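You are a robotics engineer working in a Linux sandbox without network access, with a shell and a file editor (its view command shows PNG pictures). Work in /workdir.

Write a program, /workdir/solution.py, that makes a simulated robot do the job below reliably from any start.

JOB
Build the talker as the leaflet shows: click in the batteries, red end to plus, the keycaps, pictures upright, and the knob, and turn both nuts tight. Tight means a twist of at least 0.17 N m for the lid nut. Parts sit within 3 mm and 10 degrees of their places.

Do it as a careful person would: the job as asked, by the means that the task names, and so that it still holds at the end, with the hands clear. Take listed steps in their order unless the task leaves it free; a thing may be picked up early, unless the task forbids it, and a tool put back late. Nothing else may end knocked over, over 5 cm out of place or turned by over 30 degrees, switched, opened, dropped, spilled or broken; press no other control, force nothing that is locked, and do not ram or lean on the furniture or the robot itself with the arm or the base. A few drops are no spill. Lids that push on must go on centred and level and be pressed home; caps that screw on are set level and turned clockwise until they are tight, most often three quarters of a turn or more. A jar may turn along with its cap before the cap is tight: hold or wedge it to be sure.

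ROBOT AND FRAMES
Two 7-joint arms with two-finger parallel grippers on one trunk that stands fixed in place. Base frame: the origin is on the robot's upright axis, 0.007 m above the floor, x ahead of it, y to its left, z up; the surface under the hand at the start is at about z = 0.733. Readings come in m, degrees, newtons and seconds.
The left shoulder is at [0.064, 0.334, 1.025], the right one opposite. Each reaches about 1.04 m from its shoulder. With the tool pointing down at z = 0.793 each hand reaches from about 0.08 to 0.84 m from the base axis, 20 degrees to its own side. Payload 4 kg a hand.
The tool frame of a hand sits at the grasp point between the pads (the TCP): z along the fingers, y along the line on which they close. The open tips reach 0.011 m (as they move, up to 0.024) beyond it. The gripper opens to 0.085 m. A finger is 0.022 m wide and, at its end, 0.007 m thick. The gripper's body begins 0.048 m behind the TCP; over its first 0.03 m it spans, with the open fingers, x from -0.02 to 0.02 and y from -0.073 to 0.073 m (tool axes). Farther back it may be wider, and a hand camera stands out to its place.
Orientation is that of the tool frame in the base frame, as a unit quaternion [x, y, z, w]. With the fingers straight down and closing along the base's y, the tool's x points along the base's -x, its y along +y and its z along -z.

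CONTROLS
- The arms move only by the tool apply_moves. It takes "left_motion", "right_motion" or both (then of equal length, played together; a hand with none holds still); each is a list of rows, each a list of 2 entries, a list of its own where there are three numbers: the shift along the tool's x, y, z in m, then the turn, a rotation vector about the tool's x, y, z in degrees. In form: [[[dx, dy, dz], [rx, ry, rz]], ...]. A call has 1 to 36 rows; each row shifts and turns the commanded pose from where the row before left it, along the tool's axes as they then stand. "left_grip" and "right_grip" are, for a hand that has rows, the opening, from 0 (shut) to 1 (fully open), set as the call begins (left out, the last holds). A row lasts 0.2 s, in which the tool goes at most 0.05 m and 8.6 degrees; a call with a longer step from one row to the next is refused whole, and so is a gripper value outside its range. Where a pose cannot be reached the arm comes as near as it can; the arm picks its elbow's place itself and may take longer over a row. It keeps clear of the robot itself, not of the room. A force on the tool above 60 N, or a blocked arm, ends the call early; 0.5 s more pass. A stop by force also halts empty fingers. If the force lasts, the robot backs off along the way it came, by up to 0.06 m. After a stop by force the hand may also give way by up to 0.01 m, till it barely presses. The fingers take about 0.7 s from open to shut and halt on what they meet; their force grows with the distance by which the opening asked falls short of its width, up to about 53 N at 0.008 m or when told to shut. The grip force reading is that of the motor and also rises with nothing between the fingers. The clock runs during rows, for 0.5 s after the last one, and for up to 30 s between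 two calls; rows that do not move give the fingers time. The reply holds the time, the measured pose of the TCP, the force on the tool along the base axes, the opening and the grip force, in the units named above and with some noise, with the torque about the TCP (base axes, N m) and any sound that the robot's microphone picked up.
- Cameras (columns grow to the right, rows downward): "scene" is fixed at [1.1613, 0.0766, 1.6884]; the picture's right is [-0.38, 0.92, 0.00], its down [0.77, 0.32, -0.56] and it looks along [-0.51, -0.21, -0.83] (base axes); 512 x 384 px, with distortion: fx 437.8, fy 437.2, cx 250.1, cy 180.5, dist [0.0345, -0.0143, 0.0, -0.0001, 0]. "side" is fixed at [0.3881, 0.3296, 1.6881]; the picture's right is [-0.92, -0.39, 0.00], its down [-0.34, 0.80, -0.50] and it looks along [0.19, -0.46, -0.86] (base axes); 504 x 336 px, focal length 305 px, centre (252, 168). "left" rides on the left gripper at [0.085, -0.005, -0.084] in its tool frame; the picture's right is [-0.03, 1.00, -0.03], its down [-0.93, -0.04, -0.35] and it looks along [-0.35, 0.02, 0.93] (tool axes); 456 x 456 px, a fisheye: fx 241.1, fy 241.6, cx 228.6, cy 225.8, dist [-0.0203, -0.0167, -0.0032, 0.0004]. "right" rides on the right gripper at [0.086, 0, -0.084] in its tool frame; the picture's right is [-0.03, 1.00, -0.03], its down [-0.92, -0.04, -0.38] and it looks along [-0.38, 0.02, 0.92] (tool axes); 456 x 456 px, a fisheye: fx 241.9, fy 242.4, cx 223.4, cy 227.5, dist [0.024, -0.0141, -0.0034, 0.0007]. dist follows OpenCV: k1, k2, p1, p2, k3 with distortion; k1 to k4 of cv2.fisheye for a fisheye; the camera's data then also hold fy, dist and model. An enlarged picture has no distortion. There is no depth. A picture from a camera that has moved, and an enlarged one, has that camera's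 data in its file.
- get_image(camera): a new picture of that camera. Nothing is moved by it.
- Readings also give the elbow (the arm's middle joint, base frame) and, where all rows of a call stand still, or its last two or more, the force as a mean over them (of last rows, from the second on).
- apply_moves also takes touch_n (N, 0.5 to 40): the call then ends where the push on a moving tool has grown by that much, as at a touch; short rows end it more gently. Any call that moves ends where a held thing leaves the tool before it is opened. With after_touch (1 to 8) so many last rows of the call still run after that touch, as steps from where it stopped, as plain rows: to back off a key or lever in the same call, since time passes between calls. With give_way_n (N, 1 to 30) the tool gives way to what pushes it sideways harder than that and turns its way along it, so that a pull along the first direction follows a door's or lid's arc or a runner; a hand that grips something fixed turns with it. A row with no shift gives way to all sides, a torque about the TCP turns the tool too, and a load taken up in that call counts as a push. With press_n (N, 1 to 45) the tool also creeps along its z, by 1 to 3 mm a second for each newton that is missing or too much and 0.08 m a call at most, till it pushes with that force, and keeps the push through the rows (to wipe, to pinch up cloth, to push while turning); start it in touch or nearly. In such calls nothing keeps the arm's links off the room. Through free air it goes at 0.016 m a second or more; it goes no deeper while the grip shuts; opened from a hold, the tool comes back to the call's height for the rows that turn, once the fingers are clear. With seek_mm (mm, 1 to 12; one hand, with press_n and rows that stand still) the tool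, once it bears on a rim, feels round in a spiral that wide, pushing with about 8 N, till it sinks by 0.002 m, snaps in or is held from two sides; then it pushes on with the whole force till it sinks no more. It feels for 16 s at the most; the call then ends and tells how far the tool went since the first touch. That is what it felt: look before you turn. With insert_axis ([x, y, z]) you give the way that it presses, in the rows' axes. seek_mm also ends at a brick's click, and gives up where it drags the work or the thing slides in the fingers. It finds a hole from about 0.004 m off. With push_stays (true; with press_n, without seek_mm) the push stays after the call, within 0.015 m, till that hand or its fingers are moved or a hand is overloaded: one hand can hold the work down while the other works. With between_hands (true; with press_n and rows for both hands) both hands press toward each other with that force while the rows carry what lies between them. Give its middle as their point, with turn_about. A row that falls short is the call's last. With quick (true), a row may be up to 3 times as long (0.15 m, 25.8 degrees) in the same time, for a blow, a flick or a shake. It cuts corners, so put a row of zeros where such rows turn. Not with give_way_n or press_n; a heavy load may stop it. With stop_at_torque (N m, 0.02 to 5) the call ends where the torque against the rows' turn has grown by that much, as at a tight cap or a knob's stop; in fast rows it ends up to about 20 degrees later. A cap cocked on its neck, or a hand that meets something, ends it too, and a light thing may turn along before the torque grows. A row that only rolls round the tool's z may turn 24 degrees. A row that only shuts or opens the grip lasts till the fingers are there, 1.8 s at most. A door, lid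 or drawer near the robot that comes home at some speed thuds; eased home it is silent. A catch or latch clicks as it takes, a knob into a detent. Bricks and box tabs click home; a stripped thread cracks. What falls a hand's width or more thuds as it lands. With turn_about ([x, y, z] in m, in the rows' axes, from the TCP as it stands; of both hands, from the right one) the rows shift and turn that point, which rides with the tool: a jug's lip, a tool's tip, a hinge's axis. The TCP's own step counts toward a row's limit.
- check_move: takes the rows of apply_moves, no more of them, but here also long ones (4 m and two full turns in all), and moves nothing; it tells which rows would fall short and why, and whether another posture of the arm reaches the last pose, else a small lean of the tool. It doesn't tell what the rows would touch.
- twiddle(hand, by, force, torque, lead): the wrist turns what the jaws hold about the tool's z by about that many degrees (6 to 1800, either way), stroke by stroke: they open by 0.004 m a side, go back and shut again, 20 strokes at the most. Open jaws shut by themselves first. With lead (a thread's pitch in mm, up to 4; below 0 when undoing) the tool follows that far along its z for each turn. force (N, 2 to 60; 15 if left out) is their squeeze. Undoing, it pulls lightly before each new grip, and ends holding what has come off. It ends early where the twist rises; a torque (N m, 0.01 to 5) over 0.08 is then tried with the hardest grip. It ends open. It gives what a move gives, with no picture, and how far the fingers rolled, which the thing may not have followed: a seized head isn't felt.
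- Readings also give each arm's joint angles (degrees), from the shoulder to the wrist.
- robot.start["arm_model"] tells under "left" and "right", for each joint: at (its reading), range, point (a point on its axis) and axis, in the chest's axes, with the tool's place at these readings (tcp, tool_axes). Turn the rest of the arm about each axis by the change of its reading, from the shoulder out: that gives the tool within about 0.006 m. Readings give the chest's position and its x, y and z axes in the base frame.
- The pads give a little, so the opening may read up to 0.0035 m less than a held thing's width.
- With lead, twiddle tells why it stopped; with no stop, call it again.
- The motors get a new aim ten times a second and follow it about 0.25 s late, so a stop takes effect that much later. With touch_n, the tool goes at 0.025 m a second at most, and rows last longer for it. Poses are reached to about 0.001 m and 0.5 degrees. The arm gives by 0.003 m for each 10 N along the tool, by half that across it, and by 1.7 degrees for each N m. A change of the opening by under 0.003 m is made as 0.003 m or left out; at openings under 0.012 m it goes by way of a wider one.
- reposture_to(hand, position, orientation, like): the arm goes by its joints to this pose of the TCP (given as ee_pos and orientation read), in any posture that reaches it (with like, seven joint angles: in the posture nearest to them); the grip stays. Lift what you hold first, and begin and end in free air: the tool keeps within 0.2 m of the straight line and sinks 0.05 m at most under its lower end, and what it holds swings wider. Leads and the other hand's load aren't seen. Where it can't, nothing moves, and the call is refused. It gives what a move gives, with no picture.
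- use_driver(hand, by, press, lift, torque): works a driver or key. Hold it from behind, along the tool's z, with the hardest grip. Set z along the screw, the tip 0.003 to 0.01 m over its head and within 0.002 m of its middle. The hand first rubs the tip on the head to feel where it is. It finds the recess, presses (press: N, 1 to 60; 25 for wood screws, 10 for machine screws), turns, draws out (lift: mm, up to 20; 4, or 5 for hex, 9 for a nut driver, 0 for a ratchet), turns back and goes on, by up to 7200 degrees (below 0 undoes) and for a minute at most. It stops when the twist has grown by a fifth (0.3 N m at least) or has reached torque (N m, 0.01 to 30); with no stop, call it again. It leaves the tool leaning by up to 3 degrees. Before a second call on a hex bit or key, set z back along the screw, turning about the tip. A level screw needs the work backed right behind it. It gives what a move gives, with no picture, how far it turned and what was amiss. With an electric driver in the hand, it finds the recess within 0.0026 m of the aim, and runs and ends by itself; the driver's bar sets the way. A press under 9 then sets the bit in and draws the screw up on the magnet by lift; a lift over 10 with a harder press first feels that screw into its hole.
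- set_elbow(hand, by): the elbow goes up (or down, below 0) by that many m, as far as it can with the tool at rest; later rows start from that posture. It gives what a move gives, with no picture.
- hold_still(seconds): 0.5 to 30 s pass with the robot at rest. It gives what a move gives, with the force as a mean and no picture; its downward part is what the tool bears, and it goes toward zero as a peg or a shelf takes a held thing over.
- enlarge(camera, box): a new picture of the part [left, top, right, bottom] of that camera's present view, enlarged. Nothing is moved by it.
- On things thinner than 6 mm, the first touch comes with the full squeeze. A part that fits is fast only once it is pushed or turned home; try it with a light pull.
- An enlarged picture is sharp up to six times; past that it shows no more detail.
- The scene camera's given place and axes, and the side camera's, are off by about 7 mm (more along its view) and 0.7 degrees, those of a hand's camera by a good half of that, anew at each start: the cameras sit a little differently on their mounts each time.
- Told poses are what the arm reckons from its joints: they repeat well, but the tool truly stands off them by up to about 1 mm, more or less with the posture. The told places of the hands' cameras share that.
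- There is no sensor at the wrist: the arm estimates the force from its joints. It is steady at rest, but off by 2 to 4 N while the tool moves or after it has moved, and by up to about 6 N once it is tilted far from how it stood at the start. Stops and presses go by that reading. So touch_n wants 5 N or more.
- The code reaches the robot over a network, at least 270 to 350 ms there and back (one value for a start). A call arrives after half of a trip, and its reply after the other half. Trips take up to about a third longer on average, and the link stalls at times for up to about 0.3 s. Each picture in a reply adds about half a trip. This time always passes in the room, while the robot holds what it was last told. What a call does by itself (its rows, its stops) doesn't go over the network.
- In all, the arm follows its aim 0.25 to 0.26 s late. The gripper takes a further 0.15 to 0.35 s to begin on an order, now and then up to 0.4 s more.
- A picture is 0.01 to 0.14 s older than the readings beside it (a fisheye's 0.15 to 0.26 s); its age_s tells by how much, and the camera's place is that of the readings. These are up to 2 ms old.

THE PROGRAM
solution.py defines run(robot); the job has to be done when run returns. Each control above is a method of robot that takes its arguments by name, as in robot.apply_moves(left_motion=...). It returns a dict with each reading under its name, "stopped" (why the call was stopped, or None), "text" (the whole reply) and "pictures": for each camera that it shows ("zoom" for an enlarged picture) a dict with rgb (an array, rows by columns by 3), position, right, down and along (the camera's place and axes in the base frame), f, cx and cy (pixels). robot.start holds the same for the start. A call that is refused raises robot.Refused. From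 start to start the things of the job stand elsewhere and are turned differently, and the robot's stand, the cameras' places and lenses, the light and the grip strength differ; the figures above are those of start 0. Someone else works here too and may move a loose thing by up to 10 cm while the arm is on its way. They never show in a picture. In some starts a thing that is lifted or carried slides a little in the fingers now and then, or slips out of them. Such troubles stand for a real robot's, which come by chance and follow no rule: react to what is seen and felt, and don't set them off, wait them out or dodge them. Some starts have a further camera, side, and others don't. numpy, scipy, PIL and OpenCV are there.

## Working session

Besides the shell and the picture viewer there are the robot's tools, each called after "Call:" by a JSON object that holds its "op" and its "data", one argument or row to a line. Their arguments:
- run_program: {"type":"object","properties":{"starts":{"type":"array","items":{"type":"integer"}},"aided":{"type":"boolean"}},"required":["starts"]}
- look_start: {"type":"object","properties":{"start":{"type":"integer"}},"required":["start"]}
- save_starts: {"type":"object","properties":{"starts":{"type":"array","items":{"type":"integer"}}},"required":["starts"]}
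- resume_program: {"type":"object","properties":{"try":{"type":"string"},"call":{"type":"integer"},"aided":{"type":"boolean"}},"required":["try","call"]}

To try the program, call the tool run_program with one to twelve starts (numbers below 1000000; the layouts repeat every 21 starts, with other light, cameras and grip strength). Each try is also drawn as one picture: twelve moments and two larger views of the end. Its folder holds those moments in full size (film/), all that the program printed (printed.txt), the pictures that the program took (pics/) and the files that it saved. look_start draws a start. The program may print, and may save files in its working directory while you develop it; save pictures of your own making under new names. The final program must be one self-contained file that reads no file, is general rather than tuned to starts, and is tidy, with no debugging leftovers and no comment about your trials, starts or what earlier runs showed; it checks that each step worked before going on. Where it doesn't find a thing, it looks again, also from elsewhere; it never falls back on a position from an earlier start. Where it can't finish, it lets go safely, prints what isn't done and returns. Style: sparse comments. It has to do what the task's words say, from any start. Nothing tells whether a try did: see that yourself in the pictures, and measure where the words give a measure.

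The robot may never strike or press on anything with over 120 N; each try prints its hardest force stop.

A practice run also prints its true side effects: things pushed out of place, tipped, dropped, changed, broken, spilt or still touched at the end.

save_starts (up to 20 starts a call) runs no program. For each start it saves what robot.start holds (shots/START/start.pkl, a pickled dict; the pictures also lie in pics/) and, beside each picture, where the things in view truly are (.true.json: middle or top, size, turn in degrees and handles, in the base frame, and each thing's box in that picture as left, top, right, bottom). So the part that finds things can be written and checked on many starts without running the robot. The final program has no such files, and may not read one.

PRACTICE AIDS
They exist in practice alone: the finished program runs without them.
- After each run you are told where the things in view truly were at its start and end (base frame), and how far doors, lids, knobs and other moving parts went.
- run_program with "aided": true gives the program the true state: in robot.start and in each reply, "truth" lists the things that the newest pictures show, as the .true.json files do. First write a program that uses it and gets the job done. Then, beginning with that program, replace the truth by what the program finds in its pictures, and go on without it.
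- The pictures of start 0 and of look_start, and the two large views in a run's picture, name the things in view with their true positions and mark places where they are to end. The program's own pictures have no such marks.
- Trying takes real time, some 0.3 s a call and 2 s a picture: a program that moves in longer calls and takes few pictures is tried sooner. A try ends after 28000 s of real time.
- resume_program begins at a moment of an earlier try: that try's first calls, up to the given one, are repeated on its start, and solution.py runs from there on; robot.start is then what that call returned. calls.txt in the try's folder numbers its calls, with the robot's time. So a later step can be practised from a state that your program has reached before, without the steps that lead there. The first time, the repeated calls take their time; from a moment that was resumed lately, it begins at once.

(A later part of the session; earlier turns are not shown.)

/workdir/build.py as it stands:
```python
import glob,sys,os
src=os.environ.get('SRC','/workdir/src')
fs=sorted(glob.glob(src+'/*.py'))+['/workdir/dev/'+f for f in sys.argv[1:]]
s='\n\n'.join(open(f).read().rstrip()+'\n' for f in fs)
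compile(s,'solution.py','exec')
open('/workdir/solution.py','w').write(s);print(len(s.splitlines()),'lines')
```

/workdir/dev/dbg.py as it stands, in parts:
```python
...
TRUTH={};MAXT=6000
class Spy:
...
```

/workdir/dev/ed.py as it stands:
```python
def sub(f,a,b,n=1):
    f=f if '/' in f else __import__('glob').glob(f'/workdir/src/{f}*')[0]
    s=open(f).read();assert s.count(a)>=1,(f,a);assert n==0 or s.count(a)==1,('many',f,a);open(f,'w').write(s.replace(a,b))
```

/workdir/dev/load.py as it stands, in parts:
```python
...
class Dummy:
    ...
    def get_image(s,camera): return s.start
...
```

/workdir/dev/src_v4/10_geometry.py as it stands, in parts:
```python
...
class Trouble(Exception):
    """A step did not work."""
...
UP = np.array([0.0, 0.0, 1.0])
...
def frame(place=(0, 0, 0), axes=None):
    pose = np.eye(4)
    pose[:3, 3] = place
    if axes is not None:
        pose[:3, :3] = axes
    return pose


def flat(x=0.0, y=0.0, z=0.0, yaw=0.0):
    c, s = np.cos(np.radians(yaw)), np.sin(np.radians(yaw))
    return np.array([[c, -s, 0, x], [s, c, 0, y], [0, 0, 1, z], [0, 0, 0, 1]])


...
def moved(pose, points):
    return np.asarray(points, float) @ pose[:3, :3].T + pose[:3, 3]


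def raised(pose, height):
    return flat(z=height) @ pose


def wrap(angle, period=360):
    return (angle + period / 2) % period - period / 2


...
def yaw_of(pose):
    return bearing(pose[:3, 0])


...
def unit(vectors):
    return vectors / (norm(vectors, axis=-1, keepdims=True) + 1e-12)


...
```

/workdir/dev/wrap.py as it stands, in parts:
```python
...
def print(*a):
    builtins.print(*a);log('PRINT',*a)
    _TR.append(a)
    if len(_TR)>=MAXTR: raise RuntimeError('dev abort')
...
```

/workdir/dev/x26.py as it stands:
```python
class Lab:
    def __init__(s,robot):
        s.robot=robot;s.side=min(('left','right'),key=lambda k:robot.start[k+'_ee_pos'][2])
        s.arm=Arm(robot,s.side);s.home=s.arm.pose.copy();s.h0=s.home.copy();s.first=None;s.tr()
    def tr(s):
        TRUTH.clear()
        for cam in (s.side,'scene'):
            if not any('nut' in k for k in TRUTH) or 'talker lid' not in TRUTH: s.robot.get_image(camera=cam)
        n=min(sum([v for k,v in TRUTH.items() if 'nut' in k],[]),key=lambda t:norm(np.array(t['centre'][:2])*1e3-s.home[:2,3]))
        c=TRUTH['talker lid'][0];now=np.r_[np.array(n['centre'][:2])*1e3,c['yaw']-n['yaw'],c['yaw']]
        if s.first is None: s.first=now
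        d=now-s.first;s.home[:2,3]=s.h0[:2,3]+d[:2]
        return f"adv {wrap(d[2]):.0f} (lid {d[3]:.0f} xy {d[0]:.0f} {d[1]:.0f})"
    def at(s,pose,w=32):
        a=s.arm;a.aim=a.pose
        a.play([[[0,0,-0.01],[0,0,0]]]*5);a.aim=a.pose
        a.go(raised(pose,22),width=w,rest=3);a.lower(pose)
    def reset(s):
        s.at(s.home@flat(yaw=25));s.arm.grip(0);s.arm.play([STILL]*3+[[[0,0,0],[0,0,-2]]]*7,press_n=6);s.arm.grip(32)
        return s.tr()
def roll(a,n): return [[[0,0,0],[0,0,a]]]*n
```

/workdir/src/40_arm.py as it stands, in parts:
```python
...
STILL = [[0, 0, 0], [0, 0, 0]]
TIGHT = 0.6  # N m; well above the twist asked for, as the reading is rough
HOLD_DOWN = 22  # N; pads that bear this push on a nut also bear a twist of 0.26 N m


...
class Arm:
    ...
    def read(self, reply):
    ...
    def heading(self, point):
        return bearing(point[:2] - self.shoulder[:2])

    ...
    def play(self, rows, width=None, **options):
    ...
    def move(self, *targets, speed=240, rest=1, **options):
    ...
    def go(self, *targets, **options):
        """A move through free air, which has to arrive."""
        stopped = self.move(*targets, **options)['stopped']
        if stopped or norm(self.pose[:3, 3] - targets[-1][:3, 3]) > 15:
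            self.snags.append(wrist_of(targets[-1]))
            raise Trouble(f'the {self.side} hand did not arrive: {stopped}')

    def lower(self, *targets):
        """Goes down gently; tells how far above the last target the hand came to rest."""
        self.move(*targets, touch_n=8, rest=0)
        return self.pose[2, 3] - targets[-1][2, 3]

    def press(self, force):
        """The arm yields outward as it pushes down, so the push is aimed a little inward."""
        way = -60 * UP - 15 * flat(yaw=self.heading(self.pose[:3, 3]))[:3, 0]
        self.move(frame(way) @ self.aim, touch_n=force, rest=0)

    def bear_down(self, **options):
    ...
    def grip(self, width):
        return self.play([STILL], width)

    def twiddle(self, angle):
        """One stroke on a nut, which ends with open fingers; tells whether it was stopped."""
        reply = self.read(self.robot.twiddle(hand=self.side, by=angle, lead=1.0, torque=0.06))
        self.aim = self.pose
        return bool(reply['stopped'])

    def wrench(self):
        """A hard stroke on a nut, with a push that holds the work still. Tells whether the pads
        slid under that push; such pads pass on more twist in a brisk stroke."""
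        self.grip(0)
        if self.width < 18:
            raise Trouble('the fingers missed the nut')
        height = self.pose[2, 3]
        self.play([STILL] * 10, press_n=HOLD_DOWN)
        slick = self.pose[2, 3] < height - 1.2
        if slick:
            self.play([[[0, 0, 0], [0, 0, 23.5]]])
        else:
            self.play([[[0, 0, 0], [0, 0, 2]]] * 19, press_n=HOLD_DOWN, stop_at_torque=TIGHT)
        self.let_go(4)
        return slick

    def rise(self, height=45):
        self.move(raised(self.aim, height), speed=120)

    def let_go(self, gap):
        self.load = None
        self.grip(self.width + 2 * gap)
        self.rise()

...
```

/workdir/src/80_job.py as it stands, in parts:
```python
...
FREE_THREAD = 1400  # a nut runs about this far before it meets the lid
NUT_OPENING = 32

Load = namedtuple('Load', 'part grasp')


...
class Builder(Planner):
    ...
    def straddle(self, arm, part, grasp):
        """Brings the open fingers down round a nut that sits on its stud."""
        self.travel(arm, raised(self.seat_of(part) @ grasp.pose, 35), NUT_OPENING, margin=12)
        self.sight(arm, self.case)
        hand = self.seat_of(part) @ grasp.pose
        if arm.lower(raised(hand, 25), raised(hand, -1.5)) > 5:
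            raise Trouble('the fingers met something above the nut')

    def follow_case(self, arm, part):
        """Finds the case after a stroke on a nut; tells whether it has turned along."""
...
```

```bash
cd /workdir; cat > dev/x28.py <<'EOF'
def adv(L): return float(L.tr().split()[1])
def back(L):
    a=L.arm
    for _ in range(3):
        d=adv(L)
        if d<3: break
        L.at(L.home@flat(yaw=35));a.grip(0);a.play([STILL]*3+roll(-2,int(min(d/2,15))),press_n=8);a.let_go(4)
    L.at(L.home);return d
def inward(a):
    return list(moved(frame((0,0,0),a.pose[:3,:3].T),unit(-60*UP-15*flat(yaw=a.heading(a.pose[:3,3]))[:3,0])))
def run(robot):
    L=Lab(Spy(robot));a=L.arm
    for name,opt,n,rows,q in (('in2',1,22,roll(23,2),0),('pl2',0,22,roll(23,2),0),('in1',1,22,roll(23.5,1),0),('inq',1,22,roll(46,1),1),('in2_12',1,12,roll(23,2),0)):
        out=[]
        for k in range(3):
            a.grip(0);z=a.pose[2,3]
            r=a.play([STILL]*10,press_n=n,**(dict(insert_axis=inward(a)) if opt else {}));p=a.pose.copy();F=r[a.side+'_ft_force']
            try: a.play(rows,**(dict(quick=True) if q else {}))
            except robot.Refused as e: print(e)
            d=a.pose[:3,3]-p[:3,3];a.let_go(4)
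            out.append(f"sank {z-p[2,3]:.1f} F{np.round(F)} side {norm(d[:2]):.1f} {L.tr()}")
            if k<2: a.go(raised(L.home,22),width=32);a.lower(L.home)
        print(name,*out,sep='\n  ');print('  back',back(L))
EOF
python3 build.py dbg.py x26.py x28.py
```

```text
1873 lines
```

Call:
{"op": "resume_program", "data": {
  "try": "071_start9",
  "call": 470,
  "aided": true
}}

```text
start 9: the program ran to its end; ended at 1667 s after 247 calls; force stops 0; side effects: talker eat is still touched; picture: runs/072_start9/film.png
truly, at the start (base frame, m): talker case middle [0.698, 0.161, 0.768], turned -94.0 degrees; speaker middle [0.526, 0.577, 0.757], turned 114.0 degrees; switch board middle [0.881, -0.101, 0.756], turned -80.0 degrees; talker lid middle [0.644, 0.411, 0.766], turned -179.0 degrees; battery middle [0.566, 0.036, 0.754], turned -33.0 degrees; battery middle [0.711, -0.114, 0.754], turned 176.0 degrees; more keycap middle [0.592, -0.141, 0.755], turned -2.0 degrees; drink keycap middle [0.478, 0.506, 0.755], turned -78.0 degrees; eat keycap middle [0.676, 0.006, 0.755], turned -67.0 degrees; yes keycap middle [0.706, -0.295, 0.755], turned 97.0 degrees; no keycap middle [0.597, 0.604, 0.755], turned -133.0 degrees; help keycap middle [0.524, 0.205, 0.755], turned 108.0 degrees; lid nut middle [0.633, -0.235, 0.753], turned 141.0 degrees; lid nut middle [0.51, 0.32, 0.753], turned 139.0 degrees; volume knob middle [0.774, -0.065, 0.755], turned -158.0 degrees; battery rest middle [0.613, -0.043, 0.751], turned -77.0 degrees
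truly, at the end (base frame, m): talker case middle [0.695, 0.161, 0.768], turned -95.0 degrees; speaker middle [0.76, 0.236, 0.763], turned 16.0 degrees; switch board middle [0.665, 0.164, 0.768], turned -95.0 degrees; talker lid middle [0.695, 0.161, 0.779], turned -95.0 degrees; battery middle [0.755, 0.183, 0.764], turned -94.0 degrees; battery middle [0.75, 0.128, 0.764], turned -94.0 degrees; more keycap middle [0.695, 0.216, 0.779], turned -95.0 degrees; drink keycap middle [0.69, 0.162, 0.779], turned -95.0 degrees; eat keycap middle [0.685, 0.108, 0.779], turned -95.0 degrees; yes keycap middle [0.645, 0.22, 0.779], turned -95.0 degrees; no keycap middle [0.64, 0.166, 0.779], turned -95.0 degrees; help keycap middle [0.635, 0.113, 0.779], turned -95.0 degrees; lid nut middle [0.691, 0.256, 0.786], turned 100.0 degrees; lid nut middle [0.675, 0.069, 0.786], turned 67.0 degrees; volume knob middle [0.774, -0.065, 0.755], turned -158.0 degrees; battery rest middle [0.613, -0.043, 0.751], turned -77.0 degrees
in2
  sank 2.8 F[-0. -2. 23.] side 2.7 adv 10 (lid 0 xy 0 0)
  sank 3.6 F[ 4. -4. 21.] side 0.9 adv 10 (lid 0 xy -1 0)
  sank 1.5 F[ 0. -2. 22.] side 1.6 adv 10 (lid 0 xy -2 1)
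  back 10.0
pl2
  sank 3.9 F[-8.  2. 22.] side 4.6 adv 10 (lid 0 xy -1 1)
  sank 4.1 F[-8.  2. 22.] side 5.6 adv 10 (lid 0 xy -1 1)
  sank 2.7 F[-8.  1. 21.] side 5.0 adv 10 (lid 0 xy -1 1)
  back 10.0
in1
  sank 3.0 F[ 0. -2. 22.] side 0.4 adv 11 (lid 0 xy -2 1)
  sank 2.6 F[ 4. -1. 21.] side 1.5 adv 10 (lid -1 xy -3 1)
  sank 2.6 F[ 2. -0. 22.] side 0.8 adv 10 (lid -1 xy -3 1)
  back 10.0
row 1 steps farther than a row can; nothing moved
row 1 steps farther than a row can; nothing moved
row 1 steps farther than a row can; nothing moved
inq
  sank 3.0 F[-0. -0. 23.] side 0.0 adv 10 (lid -1 xy -3 1)
  sank 2.4 F[ 0. -3. 23.] side 0.0 adv 9 (lid -1 xy -3 1)
  sank 3.4 F[ 2. -0. 22.] side 0.0 adv 9 (lid -1 xy -3 1)
  back 9.0
in2_12
  sank 1.7 F[-1. -2. 11.] side 0.5 adv 21 (lid -1 xy -3 1)
  sank 3.0 F[-0. -3. 11.] side 0.5 adv 25 (lid -1 xy -3 1)
  sank 2.3 F[-2. -3. 11.] side 0.9 adv 28 (lid -1 xy -3 1)
  back 28.0
```

```bash
cd /workdir; cat > dev/x28.py <<'EOF'
def adv(L): return float(L.tr().split()[1])
def back(L):
    a=L.arm
    for _ in range(4):
        d=adv(L)
        if d<5: break
        L.at(L.home@flat(yaw=35));a.grip(0);a.play([STILL]*6,press_n=10,insert_axis=inward(a));a.play(roll(-min(d+3,23),1));a.let_go(4)
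    L.at(L.home);return d
def inward(a):
    return list(moved(frame((0,0,0),a.pose[:3,:3].T),unit(-60*UP-15*flat(yaw=a.heading(a.pose[:3,3]))[:3,0])))
def run(robot):
    L=Lab(Spy(robot));a=L.arm
    for name,n,rows,up in (('12',12,roll(23,2),0),('8',8,roll(23,2),0),('12up',12,roll(23,2),3),('0',0,roll(23,2),2),('12x1',12,roll(23.5,1),0),('tw',0,None,2),('slow8',8,roll(2,19),3)):
        out=[]
        for k in range(3):
            if up: a.go(raised(a.aim,up))
            a.grip(0);z=a.pose[2,3]
            r=a.play([STILL]*6,**(dict(press_n=n,insert_axis=inward(a)) if n else {}));p=a.pose.copy();F=r[a.side+'_ft_force']
            if rows: r=a.play(rows)
            else: r=a.read(robot.twiddle(hand=a.side,by=40,lead=1.0,torque=0.3));a.aim=a.pose
            d=a.pose[:3,3]-p[:3,3];a.let_go(4 if rows else 0)
            out.append(f"sank {z-p[2,3]:.1f}+{-d[2]:.1f} F{np.round(F)}>{r[a.side+'_ft_force'][2]:.0f} side {norm(d[:2]):.1f} {L.tr()}"+(' stop' if r['stopped'] else ''))
            if k<2: a.go(raised(L.home,22),width=32);a.lower(L.home)
        print(name,*out,sep='\n  ');print('  back',back(L))
EOF
python3 build.py dbg.py x26.py x28.py
```

```text
1874 lines
```

Call:
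{"op": "resume_program", "data": {
  "try": "071_start9",
  "call": 470,
  "aided": true
}}

```text
start 9: the program ran to its end; ended at 1954 s after 441 calls; force stops 0; side effects: none; picture: runs/073_start9/film.png
truly, at the start (base frame, m): talker case middle [0.698, 0.161, 0.768], turned -94.0 degrees; speaker middle [0.526, 0.577, 0.757], turned 114.0 degrees; switch board middle [0.881, -0.101, 0.756], turned -80.0 degrees; talker lid middle [0.644, 0.411, 0.766], turned -179.0 degrees; battery middle [0.566, 0.036, 0.754], turned -33.0 degrees; battery middle [0.711, -0.114, 0.754], turned 176.0 degrees; more keycap middle [0.592, -0.141, 0.755], turned -2.0 degrees; drink keycap middle [0.478, 0.506, 0.755], turned -78.0 degrees; eat keycap middle [0.676, 0.006, 0.755], turned -67.0 degrees; yes keycap middle [0.706, -0.295, 0.755], turned 97.0 degrees; no keycap middle [0.597, 0.604, 0.755], turned -133.0 degrees; help keycap middle [0.524, 0.205, 0.755], turned 108.0 degrees; lid nut middle [0.633, -0.235, 0.753], turned 141.0 degrees; lid nut middle [0.51, 0.32, 0.753], turned 139.0 degrees; volume knob middle [0.774, -0.065, 0.755], turned -158.0 degrees; battery rest middle [0.613, -0.043, 0.751], turned -77.0 degrees
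truly, at the end (base frame, m): talker case middle [0.695, 0.161, 0.768], turned -95.0 degrees; talker lid middle [0.695, 0.161, 0.779], turned -95.0 degrees; more keycap middle [0.695, 0.215, 0.779], turned -95.0 degrees; drink keycap middle [0.69, 0.161, 0.779], turned -95.0 degrees; eat keycap middle [0.686, 0.107, 0.779], turned -95.0 degrees; yes keycap middle [0.645, 0.219, 0.779], turned -95.0 degrees; no keycap middle [0.64, 0.165, 0.779], turned -95.0 degrees; help keycap middle [0.636, 0.111, 0.779], turned -94.0 degrees; lid nut middle [0.691, 0.255, 0.786], turned 100.0 degrees; lid nut middle [0.676, 0.068, 0.786], turned 79.0 degrees; volume knob middle [0.774, -0.065, 0.755], turned -158.0 degrees; battery rest middle [0.613, -0.043, 0.751], turned -77.0 degrees; leaflet middle [0.99, 0.253, 0.879], turned -71.0 degrees
12
  sank 1.7+1.2 F[-2. -2. 11.]>9 side 0.5 adv 22 (lid 0 xy 0 0)
  sank 1.1+1.3 F[ 2. -1. 11.]>10 side 1.0 adv 27 (lid 0 xy 0 0)
  sank 1.4+1.8 F[-0.  0. 11.]>10 side 0.7 adv 29 (lid 0 xy 0 0)
  back 26.0
8
  sank -0.1+3.1 F[-2. -1.  9.]>5 side 0.7 adv 27 (lid 0 xy 0 0)
  sank 0.0+3.0 F[-2. -1.  8.]>4 side 1.4 adv 28 (lid 0 xy 0 0)
  sank 0.0+2.8 F[-1. -2.  8.]>3 side 1.3 adv 29 (lid 0 xy 0 0)
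  back 25.0
12up
  sank 1.1+4.3 F[-2.  0. 11.]>5 side 0.7 adv 27 (lid 0 xy -1 0)
  sank 1.8+3.8 F[ 1. -0. 11.]>6 side 1.1 adv 29 (lid 0 xy -1 0)
  sank 1.6+4.2 F[ 2. -1. 10.]>6 side 0.9 adv 30 (lid 0 xy -1 0)
  back 28.0
0
  sank 0.0+-0.3 F[-0.  0. -0.]>-1 side 1.0 adv 27 (lid 0 xy -1 0)
  sank 0.0+-0.5 F[-1.  0.  0.]>0 side 0.5 adv 27 (lid 0 xy -1 0)
  sank 0.0+-0.5 F[-2. -1.  1.]>-0 side 1.1 adv 27 (lid 0 xy -1 0)
  back 23.0
12x1
  sank 1.0+1.7 F[-2. -0. 11.]>10 side 1.0 adv 25 (lid 0 xy -1 0)
  sank 1.3+1.6 F[-3. -0. 11.]>9 side 1.1 adv 26 (lid 0 xy -1 0)
  sank 1.5+1.3 F[-2. -1. 11.]>10 side 0.4 adv 28 (lid 0 xy -1 0)
  back 24.0
tw
  sank 0.0+0.1 F[-1. -1.  0.]>-0 side 0.4 adv 23 (lid 0 xy -1 0)
  sank 0.0+-0.0 F[ 0. -0. -0.]>0 side 0.4 adv 23 (lid 0 xy -1 0)
  sank 0.0+-0.2 F[-1. -1. -0.]>-1 side 1.1 adv 23 (lid 0 xy -1 0)
  back 21.0
slow8
  sank 0.0+4.6 F[ 2. -1.  8.]>3 side 0.4 adv 20 (lid 0 xy -2 0)
  sank 0.0+4.3 F[-0. -1.  8.]>4 side 0.5 adv 20 (lid 0 xy -2 0)
  sank 0.0+5.1 F[-1. -1.  8.]>2 side 0.5 adv 20 (lid 0 xy -2 0)
  back 17.0
```

```bash
cd /workdir; cat > dev/x29.py <<'EOF'
def inward(a):
    return list(moved(frame((0,0,0),a.pose[:3,:3].T),unit(-60*UP-15*flat(yaw=a.heading(a.pose[:3,3]))[:3,0])))
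PLAN=[(20,roll(2,19),dict(stop_at_torque=0.6))]+[(8,roll(2,19),{})]*2+[(12,roll(8,1),{})]*2+[(12,roll(15,1),{})]*3+[(12,roll(23.5,1),{})]*3
def run(robot):
    L=Lab(Spy(robot));a=L.arm
    for n,rows,opt in PLAN:
        a.go(raised(L.home,22),width=32);a.lower(raised(L.home,2.5))
        a.grip(0);z=a.pose[2,3]
        r=a.play([STILL]*8,press_n=n,insert_axis=inward(a));p=a.pose.copy();F=r[a.side+'_ft_force']
        r=a.play(rows,**opt)
        d=a.pose[:3,3]-p[:3,3];t=wrap(yaw_of(p)-yaw_of(a.pose));a.let_go(4)
        print(n,len(rows),rows[0][1][2],f"turn {t:.0f} sank {z-p[2,3]:.1f}+{-d[2]:.1f} F{F[2]:.0f}>{r[a.side+'_ft_force'][2]:.0f} side {norm(d[:2]):.1f} {L.tr()}"+(' stop' if r['stopped'] else ''))
EOF
python3 build.py dbg.py x26.py x29.py
```

```text
1862 lines
```

Call:
{"op": "resume_program", "data": {
  "try": "071_start9",
  "call": 470,
  "aided": true
}}

```text
start 9: the program ran to its end; ended at 1394 s after 90 calls; force stops 0; side effects: none; picture: runs/074_start9/film.png
truly, at the start (base frame, m): talker case middle [0.698, 0.161, 0.768], turned -94.0 degrees; speaker middle [0.526, 0.577, 0.757], turned 114.0 degrees; switch board middle [0.881, -0.101, 0.756], turned -80.0 degrees; talker lid middle [0.644, 0.411, 0.766], turned -179.0 degrees; battery middle [0.566, 0.036, 0.754], turned -33.0 degrees; battery middle [0.711, -0.114, 0.754], turned 176.0 degrees; more keycap middle [0.592, -0.141, 0.755], turned -2.0 degrees; drink keycap middle [0.478, 0.506, 0.755], turned -78.0 degrees; eat keycap middle [0.676, 0.006, 0.755], turned -67.0 degrees; yes keycap middle [0.706, -0.295, 0.755], turned 97.0 degrees; no keycap middle [0.597, 0.604, 0.755], turned -133.0 degrees; help keycap middle [0.524, 0.205, 0.755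], turned 108.0 degrees; lid nut middle [0.633, -0.235, 0.753], turned 141.0 degrees; lid nut middle [0.51, 0.32, 0.753], turned 139.0 degrees; volume knob middle [0.774, -0.065, 0.755], turned -158.0 degrees; battery rest middle [0.613, -0.043, 0.751], turned -77.0 degrees
truly, at the end (base frame, m): talker case middle [0.696, 0.161, 0.768], turned -94.0 degrees; talker lid middle [0.696, 0.161, 0.779], turned -94.0 degrees; more keycap middle [0.695, 0.215, 0.779], turned -95.0 degrees; drink keycap middle [0.691, 0.161, 0.779], turned -95.0 degrees; eat keycap middle [0.687, 0.107, 0.779], turned -95.0 degrees; yes keycap middle [0.645, 0.219, 0.779], turned -95.0 degrees; no keycap middle [0.641, 0.165, 0.779], turned -95.0 degrees; help keycap middle [0.637, 0.112, 0.779], turned -94.0 degrees; lid nut middle [0.691, 0.256, 0.786], turned 100.0 degrees; lid nut middle [0.677, 0.068, 0.786], turned 73.0 degrees; volume knob middle [0.774, -0.065, 0.755], turned -158.0 degrees; battery rest middle [0.613, -0.043, 0.751], turned -77.0 degrees; leaflet middle [0.99, 0.253, 0.879], turned -71.0 degrees
20 19 2 turn 38 sank 5.8+-0.2 F20>20 side 2.3 adv 9 (lid 0 xy -1 0)
8 19 2 turn 38 sank 0.1+3.9 F9>3 side 0.9 adv 13 (lid 0 xy -1 0)
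8 19 2 turn 38 sank 0.1+3.6 F8>3 side 0.2 adv 13 (lid 0 xy -1 0)
12 1 8 turn 8 sank 2.9+1.5 F11>9 side 0.5 adv 15 (lid 0 xy -1 0)
12 1 8 turn 8 sank 2.0+2.1 F11>9 side 0.1 adv 15 (lid 0 xy -1 0)
12 1 15 turn 14 sank 3.0+2.3 F11>8 side 0.3 adv 17 (lid 0 xy -1 0)
12 1 15 turn 14 sank 3.0+2.3 F11>9 side 0.4 adv 19 (lid 0 xy -1 0)
12 1 15 turn 15 sank 2.9+1.8 F12>10 side 0.8 adv 20 (lid 0 xy -1 0)
12 1 23.5 turn 23 sank 1.4+3.9 F11>6 side 0.6 adv 22 (lid 0 xy -1 0)
12 1 23.5 turn 23 sank 1.7+3.3 F11>6 side 1.3 adv 23 (lid 0 xy -1 0)
12 1 23.5 turn 23 sank 1.1+4.3 F12>6 side 1.2 adv 23 (lid 0 xy -1 0)
```

Call:
{"op": "resume_program", "data": {
  "try": "071_start4",
  "call": 522,
  "aided": true
}}

```text
start 4: the program ran to its end; ended at 1539 s after 90 calls; force stops 0; side effects: none; picture: runs/075_start4/film.png
truly, at the start (base frame, m): talker case middle [0.722, -0.085, 0.767], turned -84.0 degrees; speaker middle [0.57, 0.204, 0.756], turned 50.0 degrees; switch board middle [0.877, -0.355, 0.755], turned 61.0 degrees; talker lid middle [0.765, 0.241, 0.765], turned -106.0 degrees; battery middle [0.562, -0.031, 0.753], turned -90.0 degrees; battery middle [0.856, -0.213, 0.753], turned 120.0 degrees; more keycap middle [0.707, -0.26, 0.754], turned -177.0 degrees; drink keycap middle [0.773, -0.233, 0.754], turned 155.0 degrees; eat keycap middle [0.801, 0.433, 0.754], turned 25.0 degrees; yes keycap middle [0.703, -0.346, 0.754], turned -38.0 degrees; no keycap middle [0.588, -0.37, 0.754], turned -16.0 degrees; help keycap middle [0.742, -0.439, 0.754], turned 107.0 degrees; lid nut middle [0.596, 0.111, 0.752], turned -8.0 degrees; lid nut middle [0.727, -0.54, 0.752], turned -105.0 degrees; volume knob middle [0.554, 0.292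, 0.754], turned -71.0 degrees; battery rest middle [0.605, -0.273, 0.75], turned -80.0 degrees
truly, at the end (base frame, m): talker case middle [0.664, -0.095, 0.767], turned -88.0 degrees; speaker middle [0.72, -0.014, 0.762], turned 5.0 degrees; switch board middle [0.634, -0.096, 0.767], turned -89.0 degrees; talker lid middle [0.664, -0.095, 0.778], turned -89.0 degrees; battery middle [0.723, -0.122, 0.763], turned -88.0 degrees; battery middle [0.721, -0.066, 0.763], turned -89.0 degrees; more keycap middle [0.658, -0.041, 0.778], turned -88.0 degrees; drink keycap middle [0.659, -0.095, 0.778], turned -89.0 degrees; eat keycap middle [0.66, -0.149, 0.778], turned -88.0 degrees; yes keycap middle [0.608, -0.042, 0.778], turned -88.0 degrees; no keycap middle [0.609, -0.096, 0.778], turned -88.0 degrees; help keycap middle [0.61, -0.15, 0.778], turned -89.0 degrees; lid nut middle [0.649, -0.001, 0.785], turned -68.0 degrees; lid nut middle [0.655, -0.189, 0.785], turned -161.0 degrees; volume knob middle [0.554, 0.292, 0.754], turned -71.0 degrees; battery rest middle [0.605, -0.273, 0.75], turned -80.0 degrees
20 19 2 turn 38 sank 0.1+4.6 F22>13 side 0.6 adv 13 (lid 0 xy 0 0)
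8 19 2 turn 38 sank 0.0+1.5 F10>4 side 0.7 adv 19 (lid 0 xy 0 0)
8 19 2 turn 38 sank 0.0+2.0 F10>6 side 0.2 adv 19 (lid 0 xy -1 0)
12 1 8 turn 8 sank 0.1+0.4 F11>10 side 0.0 adv 18 (lid -1 xy -1 0)
12 1 8 turn 7 sank 0.1+0.3 F13>11 side 0.5 adv 19 (lid -1 xy -1 0)
12 1 15 turn 14 sank 0.0+0.9 F13>12 side 0.1 adv 19 (lid -1 xy -1 0)
12 1 15 turn 14 sank 0.0+0.7 F11>10 side 1.1 adv 19 (lid -1 xy -1 0)
12 1 15 turn 14 sank 0.1+0.8 F12>10 side 0.3 adv 20 (lid -1 xy -1 0)
12 1 23.5 turn 23 sank 0.1+1.3 F12>11 side 1.1 adv 20 (lid -1 xy -1 0)
12 1 23.5 turn 23 sank 0.0+1.4 F13>10 side 1.0 adv 20 (lid -1 xy -1 0)
12 1 23.5 turn 23 sank 0.0+1.3 F11>10 side 0.7 adv 20 (lid -1 xy -1 0)
```

```bash
cd /workdir/dev; cat ed.py; python3 - <<'EOF'
from ed import sub
sub('40','''TIGHT = 0.6  # N m; well above the twist asked for, as the reading is rough
HOLD_DOWN = 22  # N; pads that bear this push on a nut also bear a twist of 0.26 N m
''','''TIGHT = 0.5  # N m; well above the twist asked for, as the reading is rough
''')
sub('40','''    def press(self, force):
        """The arm yields outward as it pushes down, so the push is aimed a little inward."""
        way = -60 * UP - 15 * flat(yaw=self.heading(self.pose[:3, 3]))[:3, 0]
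        self.move(frame(way) @ self.aim, touch_n=force, rest=0)
''','''    def downward(self):
        """The arm yields outward as it pushes down, so a push is aimed a little inward."""
        return unit(-4 * UP - flat(yaw=self.heading(self.pose[:3, 3]))[:3, 0])

    def press(self, force):
        self.move(frame(62 * self.downward()) @ self.aim, touch_n=force, rest=0)
''')
s=open('/workdir/src/40_arm.py').read()
old=s[s.index('    def wrench(self):'):s.index('    def rise(self')]
sub('40',old,'''    def wrench(self, push, step, count):
        """A stroke with the hardest grip and a push that holds the work still.
        Tells whether the nut's twist stopped it; fingers that slid down may rub on the lid."""
        self.rise(2.5)
        self.grip(0)
        if self.width < 18:
            raise Trouble('the fingers missed the nut')
        height, guard = self.pose[2, 3], {'stop_at_torque': TIGHT} if count > 2 else {}
        self.play([STILL] * 7, press_n=push, insert_axis=list(self.downward() @ self.pose[:3, :3]))
        stopped = self.play([[[0, 0, 0], [0, 0, step]]] * count, **guard)['stopped']
        slid = self.pose[2, 3] < height - 2
        self.let_go(4)
        return stopped and not slid

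''')
sub('80','''NUT_OPENING = 32
''','''NUT_OPENING = 32
# push, degrees a row, rows: pads that slip on a nut pass on more twist in a brisker stroke
HARD_STROKES = (22, 2, 8), (22, 2, 7), (12, 2, 7), (12, 12, 1), (12, 23, 1), (12, 17, 2), (12, 23, 2), (12, 23, 2)
''')
sub('80','''        for _ in range(3):
            slick = arm.wrench()
            dragged = self.follow_case(arm, part)
            self.straddle(arm, part, grasp)
            if dragged or not slick:
                break
''','''        for stroke in HARD_STROKES:
            stopped = arm.wrench(*stroke)
            tight = self.follow_case(arm, part) or stopped
            self.straddle(arm, part, grasp)
            if tight:
                break
''')
EOF
cat > adv.py <<'EOF'
# ---- dev only: true advance of the nuts
def _nut_angle(arm):
    TRUTH.clear()
    for cam in (arm.side,'scene'):
        if not any('nut' in k for k in TRUTH) or 'talker lid' not in TRUTH: arm.robot.get_image(camera=cam)
    N=[t for k,v in TRUTH.items() if 'nut' in k for t in v if norm(np.array(t['centre'][:2])*1e3-arm.pose[:2,3])<15]
    return np.array([TRUTH['talker lid'][0]['yaw']-N[0]['yaw'],TRUTH['talker lid'][0]['yaw']]) if N and 'talker lid' in TRUTH else np.array([np.nan]*2)
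_rd=Builder.run_down;_wr=Arm.wrench;_A=[0]
def rd(self,arm,part,grasp):
    _rd(self,arm,part,grasp);_A[0]=_nut_angle(arm);builtins.print('\nnut',end=' ')
def wr(self,*a):
    s=_wr(self,*a);d=_nut_angle(self)-_A[0]
    builtins.print(f'{wrap(d[0]):.0f}/{wrap(d[1]):.0f}'+('S' if s else ''),end=' ');return s
Builder.run_down=rd;Arm.wrench=wr
EOF
cat > x27.py <<'EOF'
def run(robot):
    L=Lab(Spy(robot));a=L.arm
    for st in HARD_STROKES:
        y=yaw_of(a.pose);s=a.wrench(*st);t=L.tr();print(st,bool(s),'turn',round(wrap(y-yaw_of(a.pose))),t)
        if abs(float(t.split()[3]))>4 or s: break
        a.go(raised(L.home,22),width=32);a.lower(L.home)
EOF
cd ..; python3 build.py dbg.py x26.py x27.py; grep -n "def unit" -A3 src/10*
```

```text
def sub(f,a,b,n=1):
    f=f if '/' in f else __import__('glob').glob(f'/workdir/src/{f}*')[0]
    s=open(f).read();assert s.count(a)>=1,(f,a);assert n==0 or s.count(a)==1,('many',f,a);open(f,'w').write(s.replace(a,b))
1857 lines
82:def unit(vectors):
83-    return vectors / (norm(vectors, axis=-1, keepdims=True) + 1e-12)
84-
85-
```

Call:
{"op": "resume_program", "data": {
  "try": "071_start9",
  "call": 470,
  "aided": true
}}

```text
start 9: the program ran to its end; ended at 1364 s after 74 calls; force stops 0; side effects: none; picture: runs/076_start9/film.png
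truly, at the start (base frame, m): talker case middle [0.698, 0.161, 0.768], turned -94.0 degrees; speaker middle [0.526, 0.577, 0.757], turned 114.0 degrees; switch board middle [0.881, -0.101, 0.756], turned -80.0 degrees; talker lid middle [0.644, 0.411, 0.766], turned -179.0 degrees; battery middle [0.566, 0.036, 0.754], turned -33.0 degrees; battery middle [0.711, -0.114, 0.754], turned 176.0 degrees; more keycap middle [0.592, -0.141, 0.755], turned -2.0 degrees; drink keycap middle [0.478, 0.506, 0.755], turned -78.0 degrees; eat keycap middle [0.676, 0.006, 0.755], turned -67.0 degrees; yes keycap middle [0.706, -0.295, 0.755], turned 97.0 degrees; no keycap middle [0.597, 0.604, 0.755], turned -133.0 degrees; help keycap middle [0.524, 0.205, 0.755], turned 108.0 degrees; lid nut middle [0.633, -0.235, 0.753], turned 141.0 degrees; lid nut middle [0.51, 0.32, 0.753], turned 139.0 degrees; volume knob middle [0.774, -0.065, 0.755], turned -158.0 degrees; battery rest middle [0.613, -0.043, 0.751], turned -77.0 degrees
truly, at the end (base frame, m): talker case middle [0.696, 0.161, 0.768], turned -94.0 degrees; talker lid middle [0.696, 0.161, 0.779], turned -94.0 degrees; more keycap middle [0.695, 0.215, 0.779], turned -95.0 degrees; drink keycap middle [0.691, 0.161, 0.779], turned -94.0 degrees; eat keycap middle [0.687, 0.107, 0.779], turned -95.0 degrees; yes keycap middle [0.645, 0.219, 0.779], turned -94.0 degrees; no keycap middle [0.641, 0.165, 0.779], turned -95.0 degrees; help keycap middle [0.637, 0.111, 0.779], turned -94.0 degrees; lid nut middle [0.691, 0.256, 0.786], turned 100.0 degrees; lid nut middle [0.677, 0.068, 0.786], turned 70.0 degrees; volume knob middle [0.774, -0.065, 0.755], turned -158.0 degrees; battery rest middle [0.613, -0.043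, 0.751], turned -77.0 degrees; leaflet middle [0.99, 0.253, 0.879], turned -71.0 degrees
(22, 2, 8) False turn 16 adv 7 (lid 0 xy 0 0)
(22, 2, 7) False turn 14 adv 9 (lid 0 xy -1 0)
(12, 2, 7) False turn 14 adv 9 (lid 0 xy -1 0)
(12, 12, 1) False turn 12 adv 9 (lid 0 xy -1 0)
(12, 23, 1) False turn 23 adv 15 (lid 0 xy -1 0)
(12, 17, 2) False turn 34 adv 22 (lid 0 xy -1 0)
(12, 23, 2) False turn 46 adv 25 (lid 0 xy -1 0)
(12, 23, 2) False turn 46 adv 26 (lid 0 xy -1 0)
```

Call:
{"op": "resume_program", "data": {
  "try": "040_start11",
  "call": 320,
  "aided": true
}}

```text
start 11: the program ran to its end; ended at 890 s after 18 calls; force stops 0; side effects: none; picture: runs/077_start11/film.png
truly, at the start (base frame, m): talker case middle [0.708, -0.071, 0.763], turned -90.0 degrees; speaker middle [0.84, -0.136, 0.752], turned -94.0 degrees; switch board middle [0.76, -0.471, 0.752], turned -159.0 degrees; talker lid middle [0.867, 0.31, 0.761], turned 71.0 degrees; battery middle [0.632, -0.214, 0.749], turned -173.0 degrees; battery middle [0.696, -0.244, 0.749], turned 15.0 degrees; more keycap middle [0.707, 0.367, 0.75], turned -5.0 degrees; drink keycap middle [0.479, -0.475, 0.75], turned -23.0 degrees; eat keycap middle [0.668, 0.182, 0.75], turned -102.0 degrees; yes keycap middle [0.618, -0.376, 0.75], turned 28.0 degrees; no keycap middle [0.542, -0.112, 0.75], turned -62.0 degrees; help keycap middle [0.538, -0.344, 0.75], turned -91.0 degrees; lid nut middle [0.684, -0.386, 0.748], turned -145.0 degrees; lid nut middle [0.519, -0.406, 0.748], turned 173.0 degrees; volume knob middle [0.749, 0.159, 0.751], turned 97.0 degrees; battery rest middle [0.546, -0.2, 0.746], turned -86.0 degrees
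truly, at the end (base frame, m): talker case middle [0.651, -0.043, 0.763], turned -64.0 degrees; speaker middle [0.668, 0.054, 0.758], turned -24.0 degrees; switch board middle [0.624, -0.056, 0.763], turned -65.0 degrees; talker lid middle [0.651, -0.043, 0.774], turned -64.0 degrees; battery middle [0.691, 0.007, 0.759], turned -64.0 degrees; battery middle [0.716, -0.043, 0.759], turned -65.0 degrees; more keycap middle [0.623, 0.004, 0.774], turned -64.0 degrees; drink keycap middle [0.646, -0.045, 0.774], turned -64.0 degrees; eat keycap middle [0.67, -0.094, 0.774], turned -65.0 degrees; yes keycap middle [0.578, -0.018, 0.774], turned -63.0 degrees; no keycap middle [0.601, -0.067, 0.774], turned -65.0 degrees; help keycap middle [0.624, -0.115, 0.774], turned -65.0 degrees; lid nut middle [0.599, 0.037, 0.781], turned 149.0 degrees; lid nut middle [0.519, -0.406, 0.748], turned 173.0 degrees; volume knob middle [0.749, 0.159, 0.751], turned 97.0 degrees; battery rest middle [0.546, -0.2, 0.746], turned -86.0 degrees
(22, 2, 8) False turn 16 adv 15 (lid 0 xy -1 0)
(22, 2, 7) True turn 11 adv 27 (lid 1 xy -1 -1)
```

```bash
cd /workdir/dev; python3 - <<'EOF'
from ed import sub
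sub('80','''HARD_STROKES = (22, 2, 8), (22, 2, 7), (12, 2, 7), (12, 12, 1), (12, 23, 1), (12, 17, 2), (12, 23, 2), (12, 23, 2)''',
'''HARD_STROKES = (22, 2, 8), (22, 2, 8), (15, 2, 7), (10, 12, 1), (9, 23, 1), (9, 17, 2), (9, 23, 2), (9, 23, 2)''')
sub('40','[STILL] * 7, press_n=push','[STILL] * 6, press_n=push')
EOF
cd ..; python3 build.py dbg.py x26.py x27.py
```

```text
1857 lines
```

Call:
{"op": "resume_program", "data": {
  "try": "071_start9",
  "call": 470,
  "aided": true
}}

```text
start 9: the program ran to its end; ended at 1362 s after 74 calls; force stops 0; side effects: none; picture: runs/078_start9/film.png
truly, at the start (base frame, m): talker case middle [0.698, 0.161, 0.768], turned -94.0 degrees; speaker middle [0.526, 0.577, 0.757], turned 114.0 degrees; switch board middle [0.881, -0.101, 0.756], turned -80.0 degrees; talker lid middle [0.644, 0.411, 0.766], turned -179.0 degrees; battery middle [0.566, 0.036, 0.754], turned -33.0 degrees; battery middle [0.711, -0.114, 0.754], turned 176.0 degrees; more keycap middle [0.592, -0.141, 0.755], turned -2.0 degrees; drink keycap middle [0.478, 0.506, 0.755], turned -78.0 degrees; eat keycap middle [0.676, 0.006, 0.755], turned -67.0 degrees; yes keycap middle [0.706, -0.295, 0.755], turned 97.0 degrees; no keycap middle [0.597, 0.604, 0.755], turned -133.0 degrees; help keycap middle [0.524, 0.205, 0.755], turned 108.0 degrees; lid nut middle [0.633, -0.235, 0.753], turned 141.0 degrees; lid nut middle [0.51, 0.32, 0.753], turned 139.0 degrees; volume knob middle [0.774, -0.065, 0.755], turned -158.0 degrees; battery rest middle [0.613, -0.043, 0.751], turned -77.0 degrees
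truly, at the end (base frame, m): talker case middle [0.696, 0.161, 0.768], turned -94.0 degrees; talker lid middle [0.696, 0.161, 0.779], turned -94.0 degrees; more keycap middle [0.695, 0.215, 0.779], turned -94.0 degrees; drink keycap middle [0.692, 0.161, 0.779], turned -94.0 degrees; eat keycap middle [0.688, 0.107, 0.779], turned -94.0 degrees; yes keycap middle [0.646, 0.219, 0.779], turned -94.0 degrees; no keycap middle [0.642, 0.165, 0.779], turned -94.0 degrees; help keycap middle [0.638, 0.111, 0.779], turned -94.0 degrees; lid nut middle [0.691, 0.256, 0.786], turned 100.0 degrees; lid nut middle [0.678, 0.068, 0.786], turned 78.0 degrees; volume knob middle [0.774, -0.065, 0.755], turned -158.0 degrees; battery rest middle [0.613, -0.043, 0.751], turned -77.0 degrees; leaflet middle [0.99, 0.253, 0.879], turned -71.0 degrees
(22, 2, 8) False turn 16 adv 8 (lid 0 xy 0 0)
(22, 2, 8) False turn 16 adv 8 (lid 0 xy 0 0)
(15, 2, 7) False turn 14 adv 9 (lid 0 xy 0 0)
(10, 12, 1) False turn 12 adv 9 (lid 0 xy 0 0)
(9, 23, 1) False turn 23 adv 10 (lid 0 xy 0 0)
(9, 17, 2) False turn 34 adv 12 (lid 0 xy 0 0)
(9, 23, 2) False turn 46 adv 18 (lid 0 xy 0 0)
(9, 23, 2) False turn 46 adv 18 (lid 0 xy 0 0)
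```

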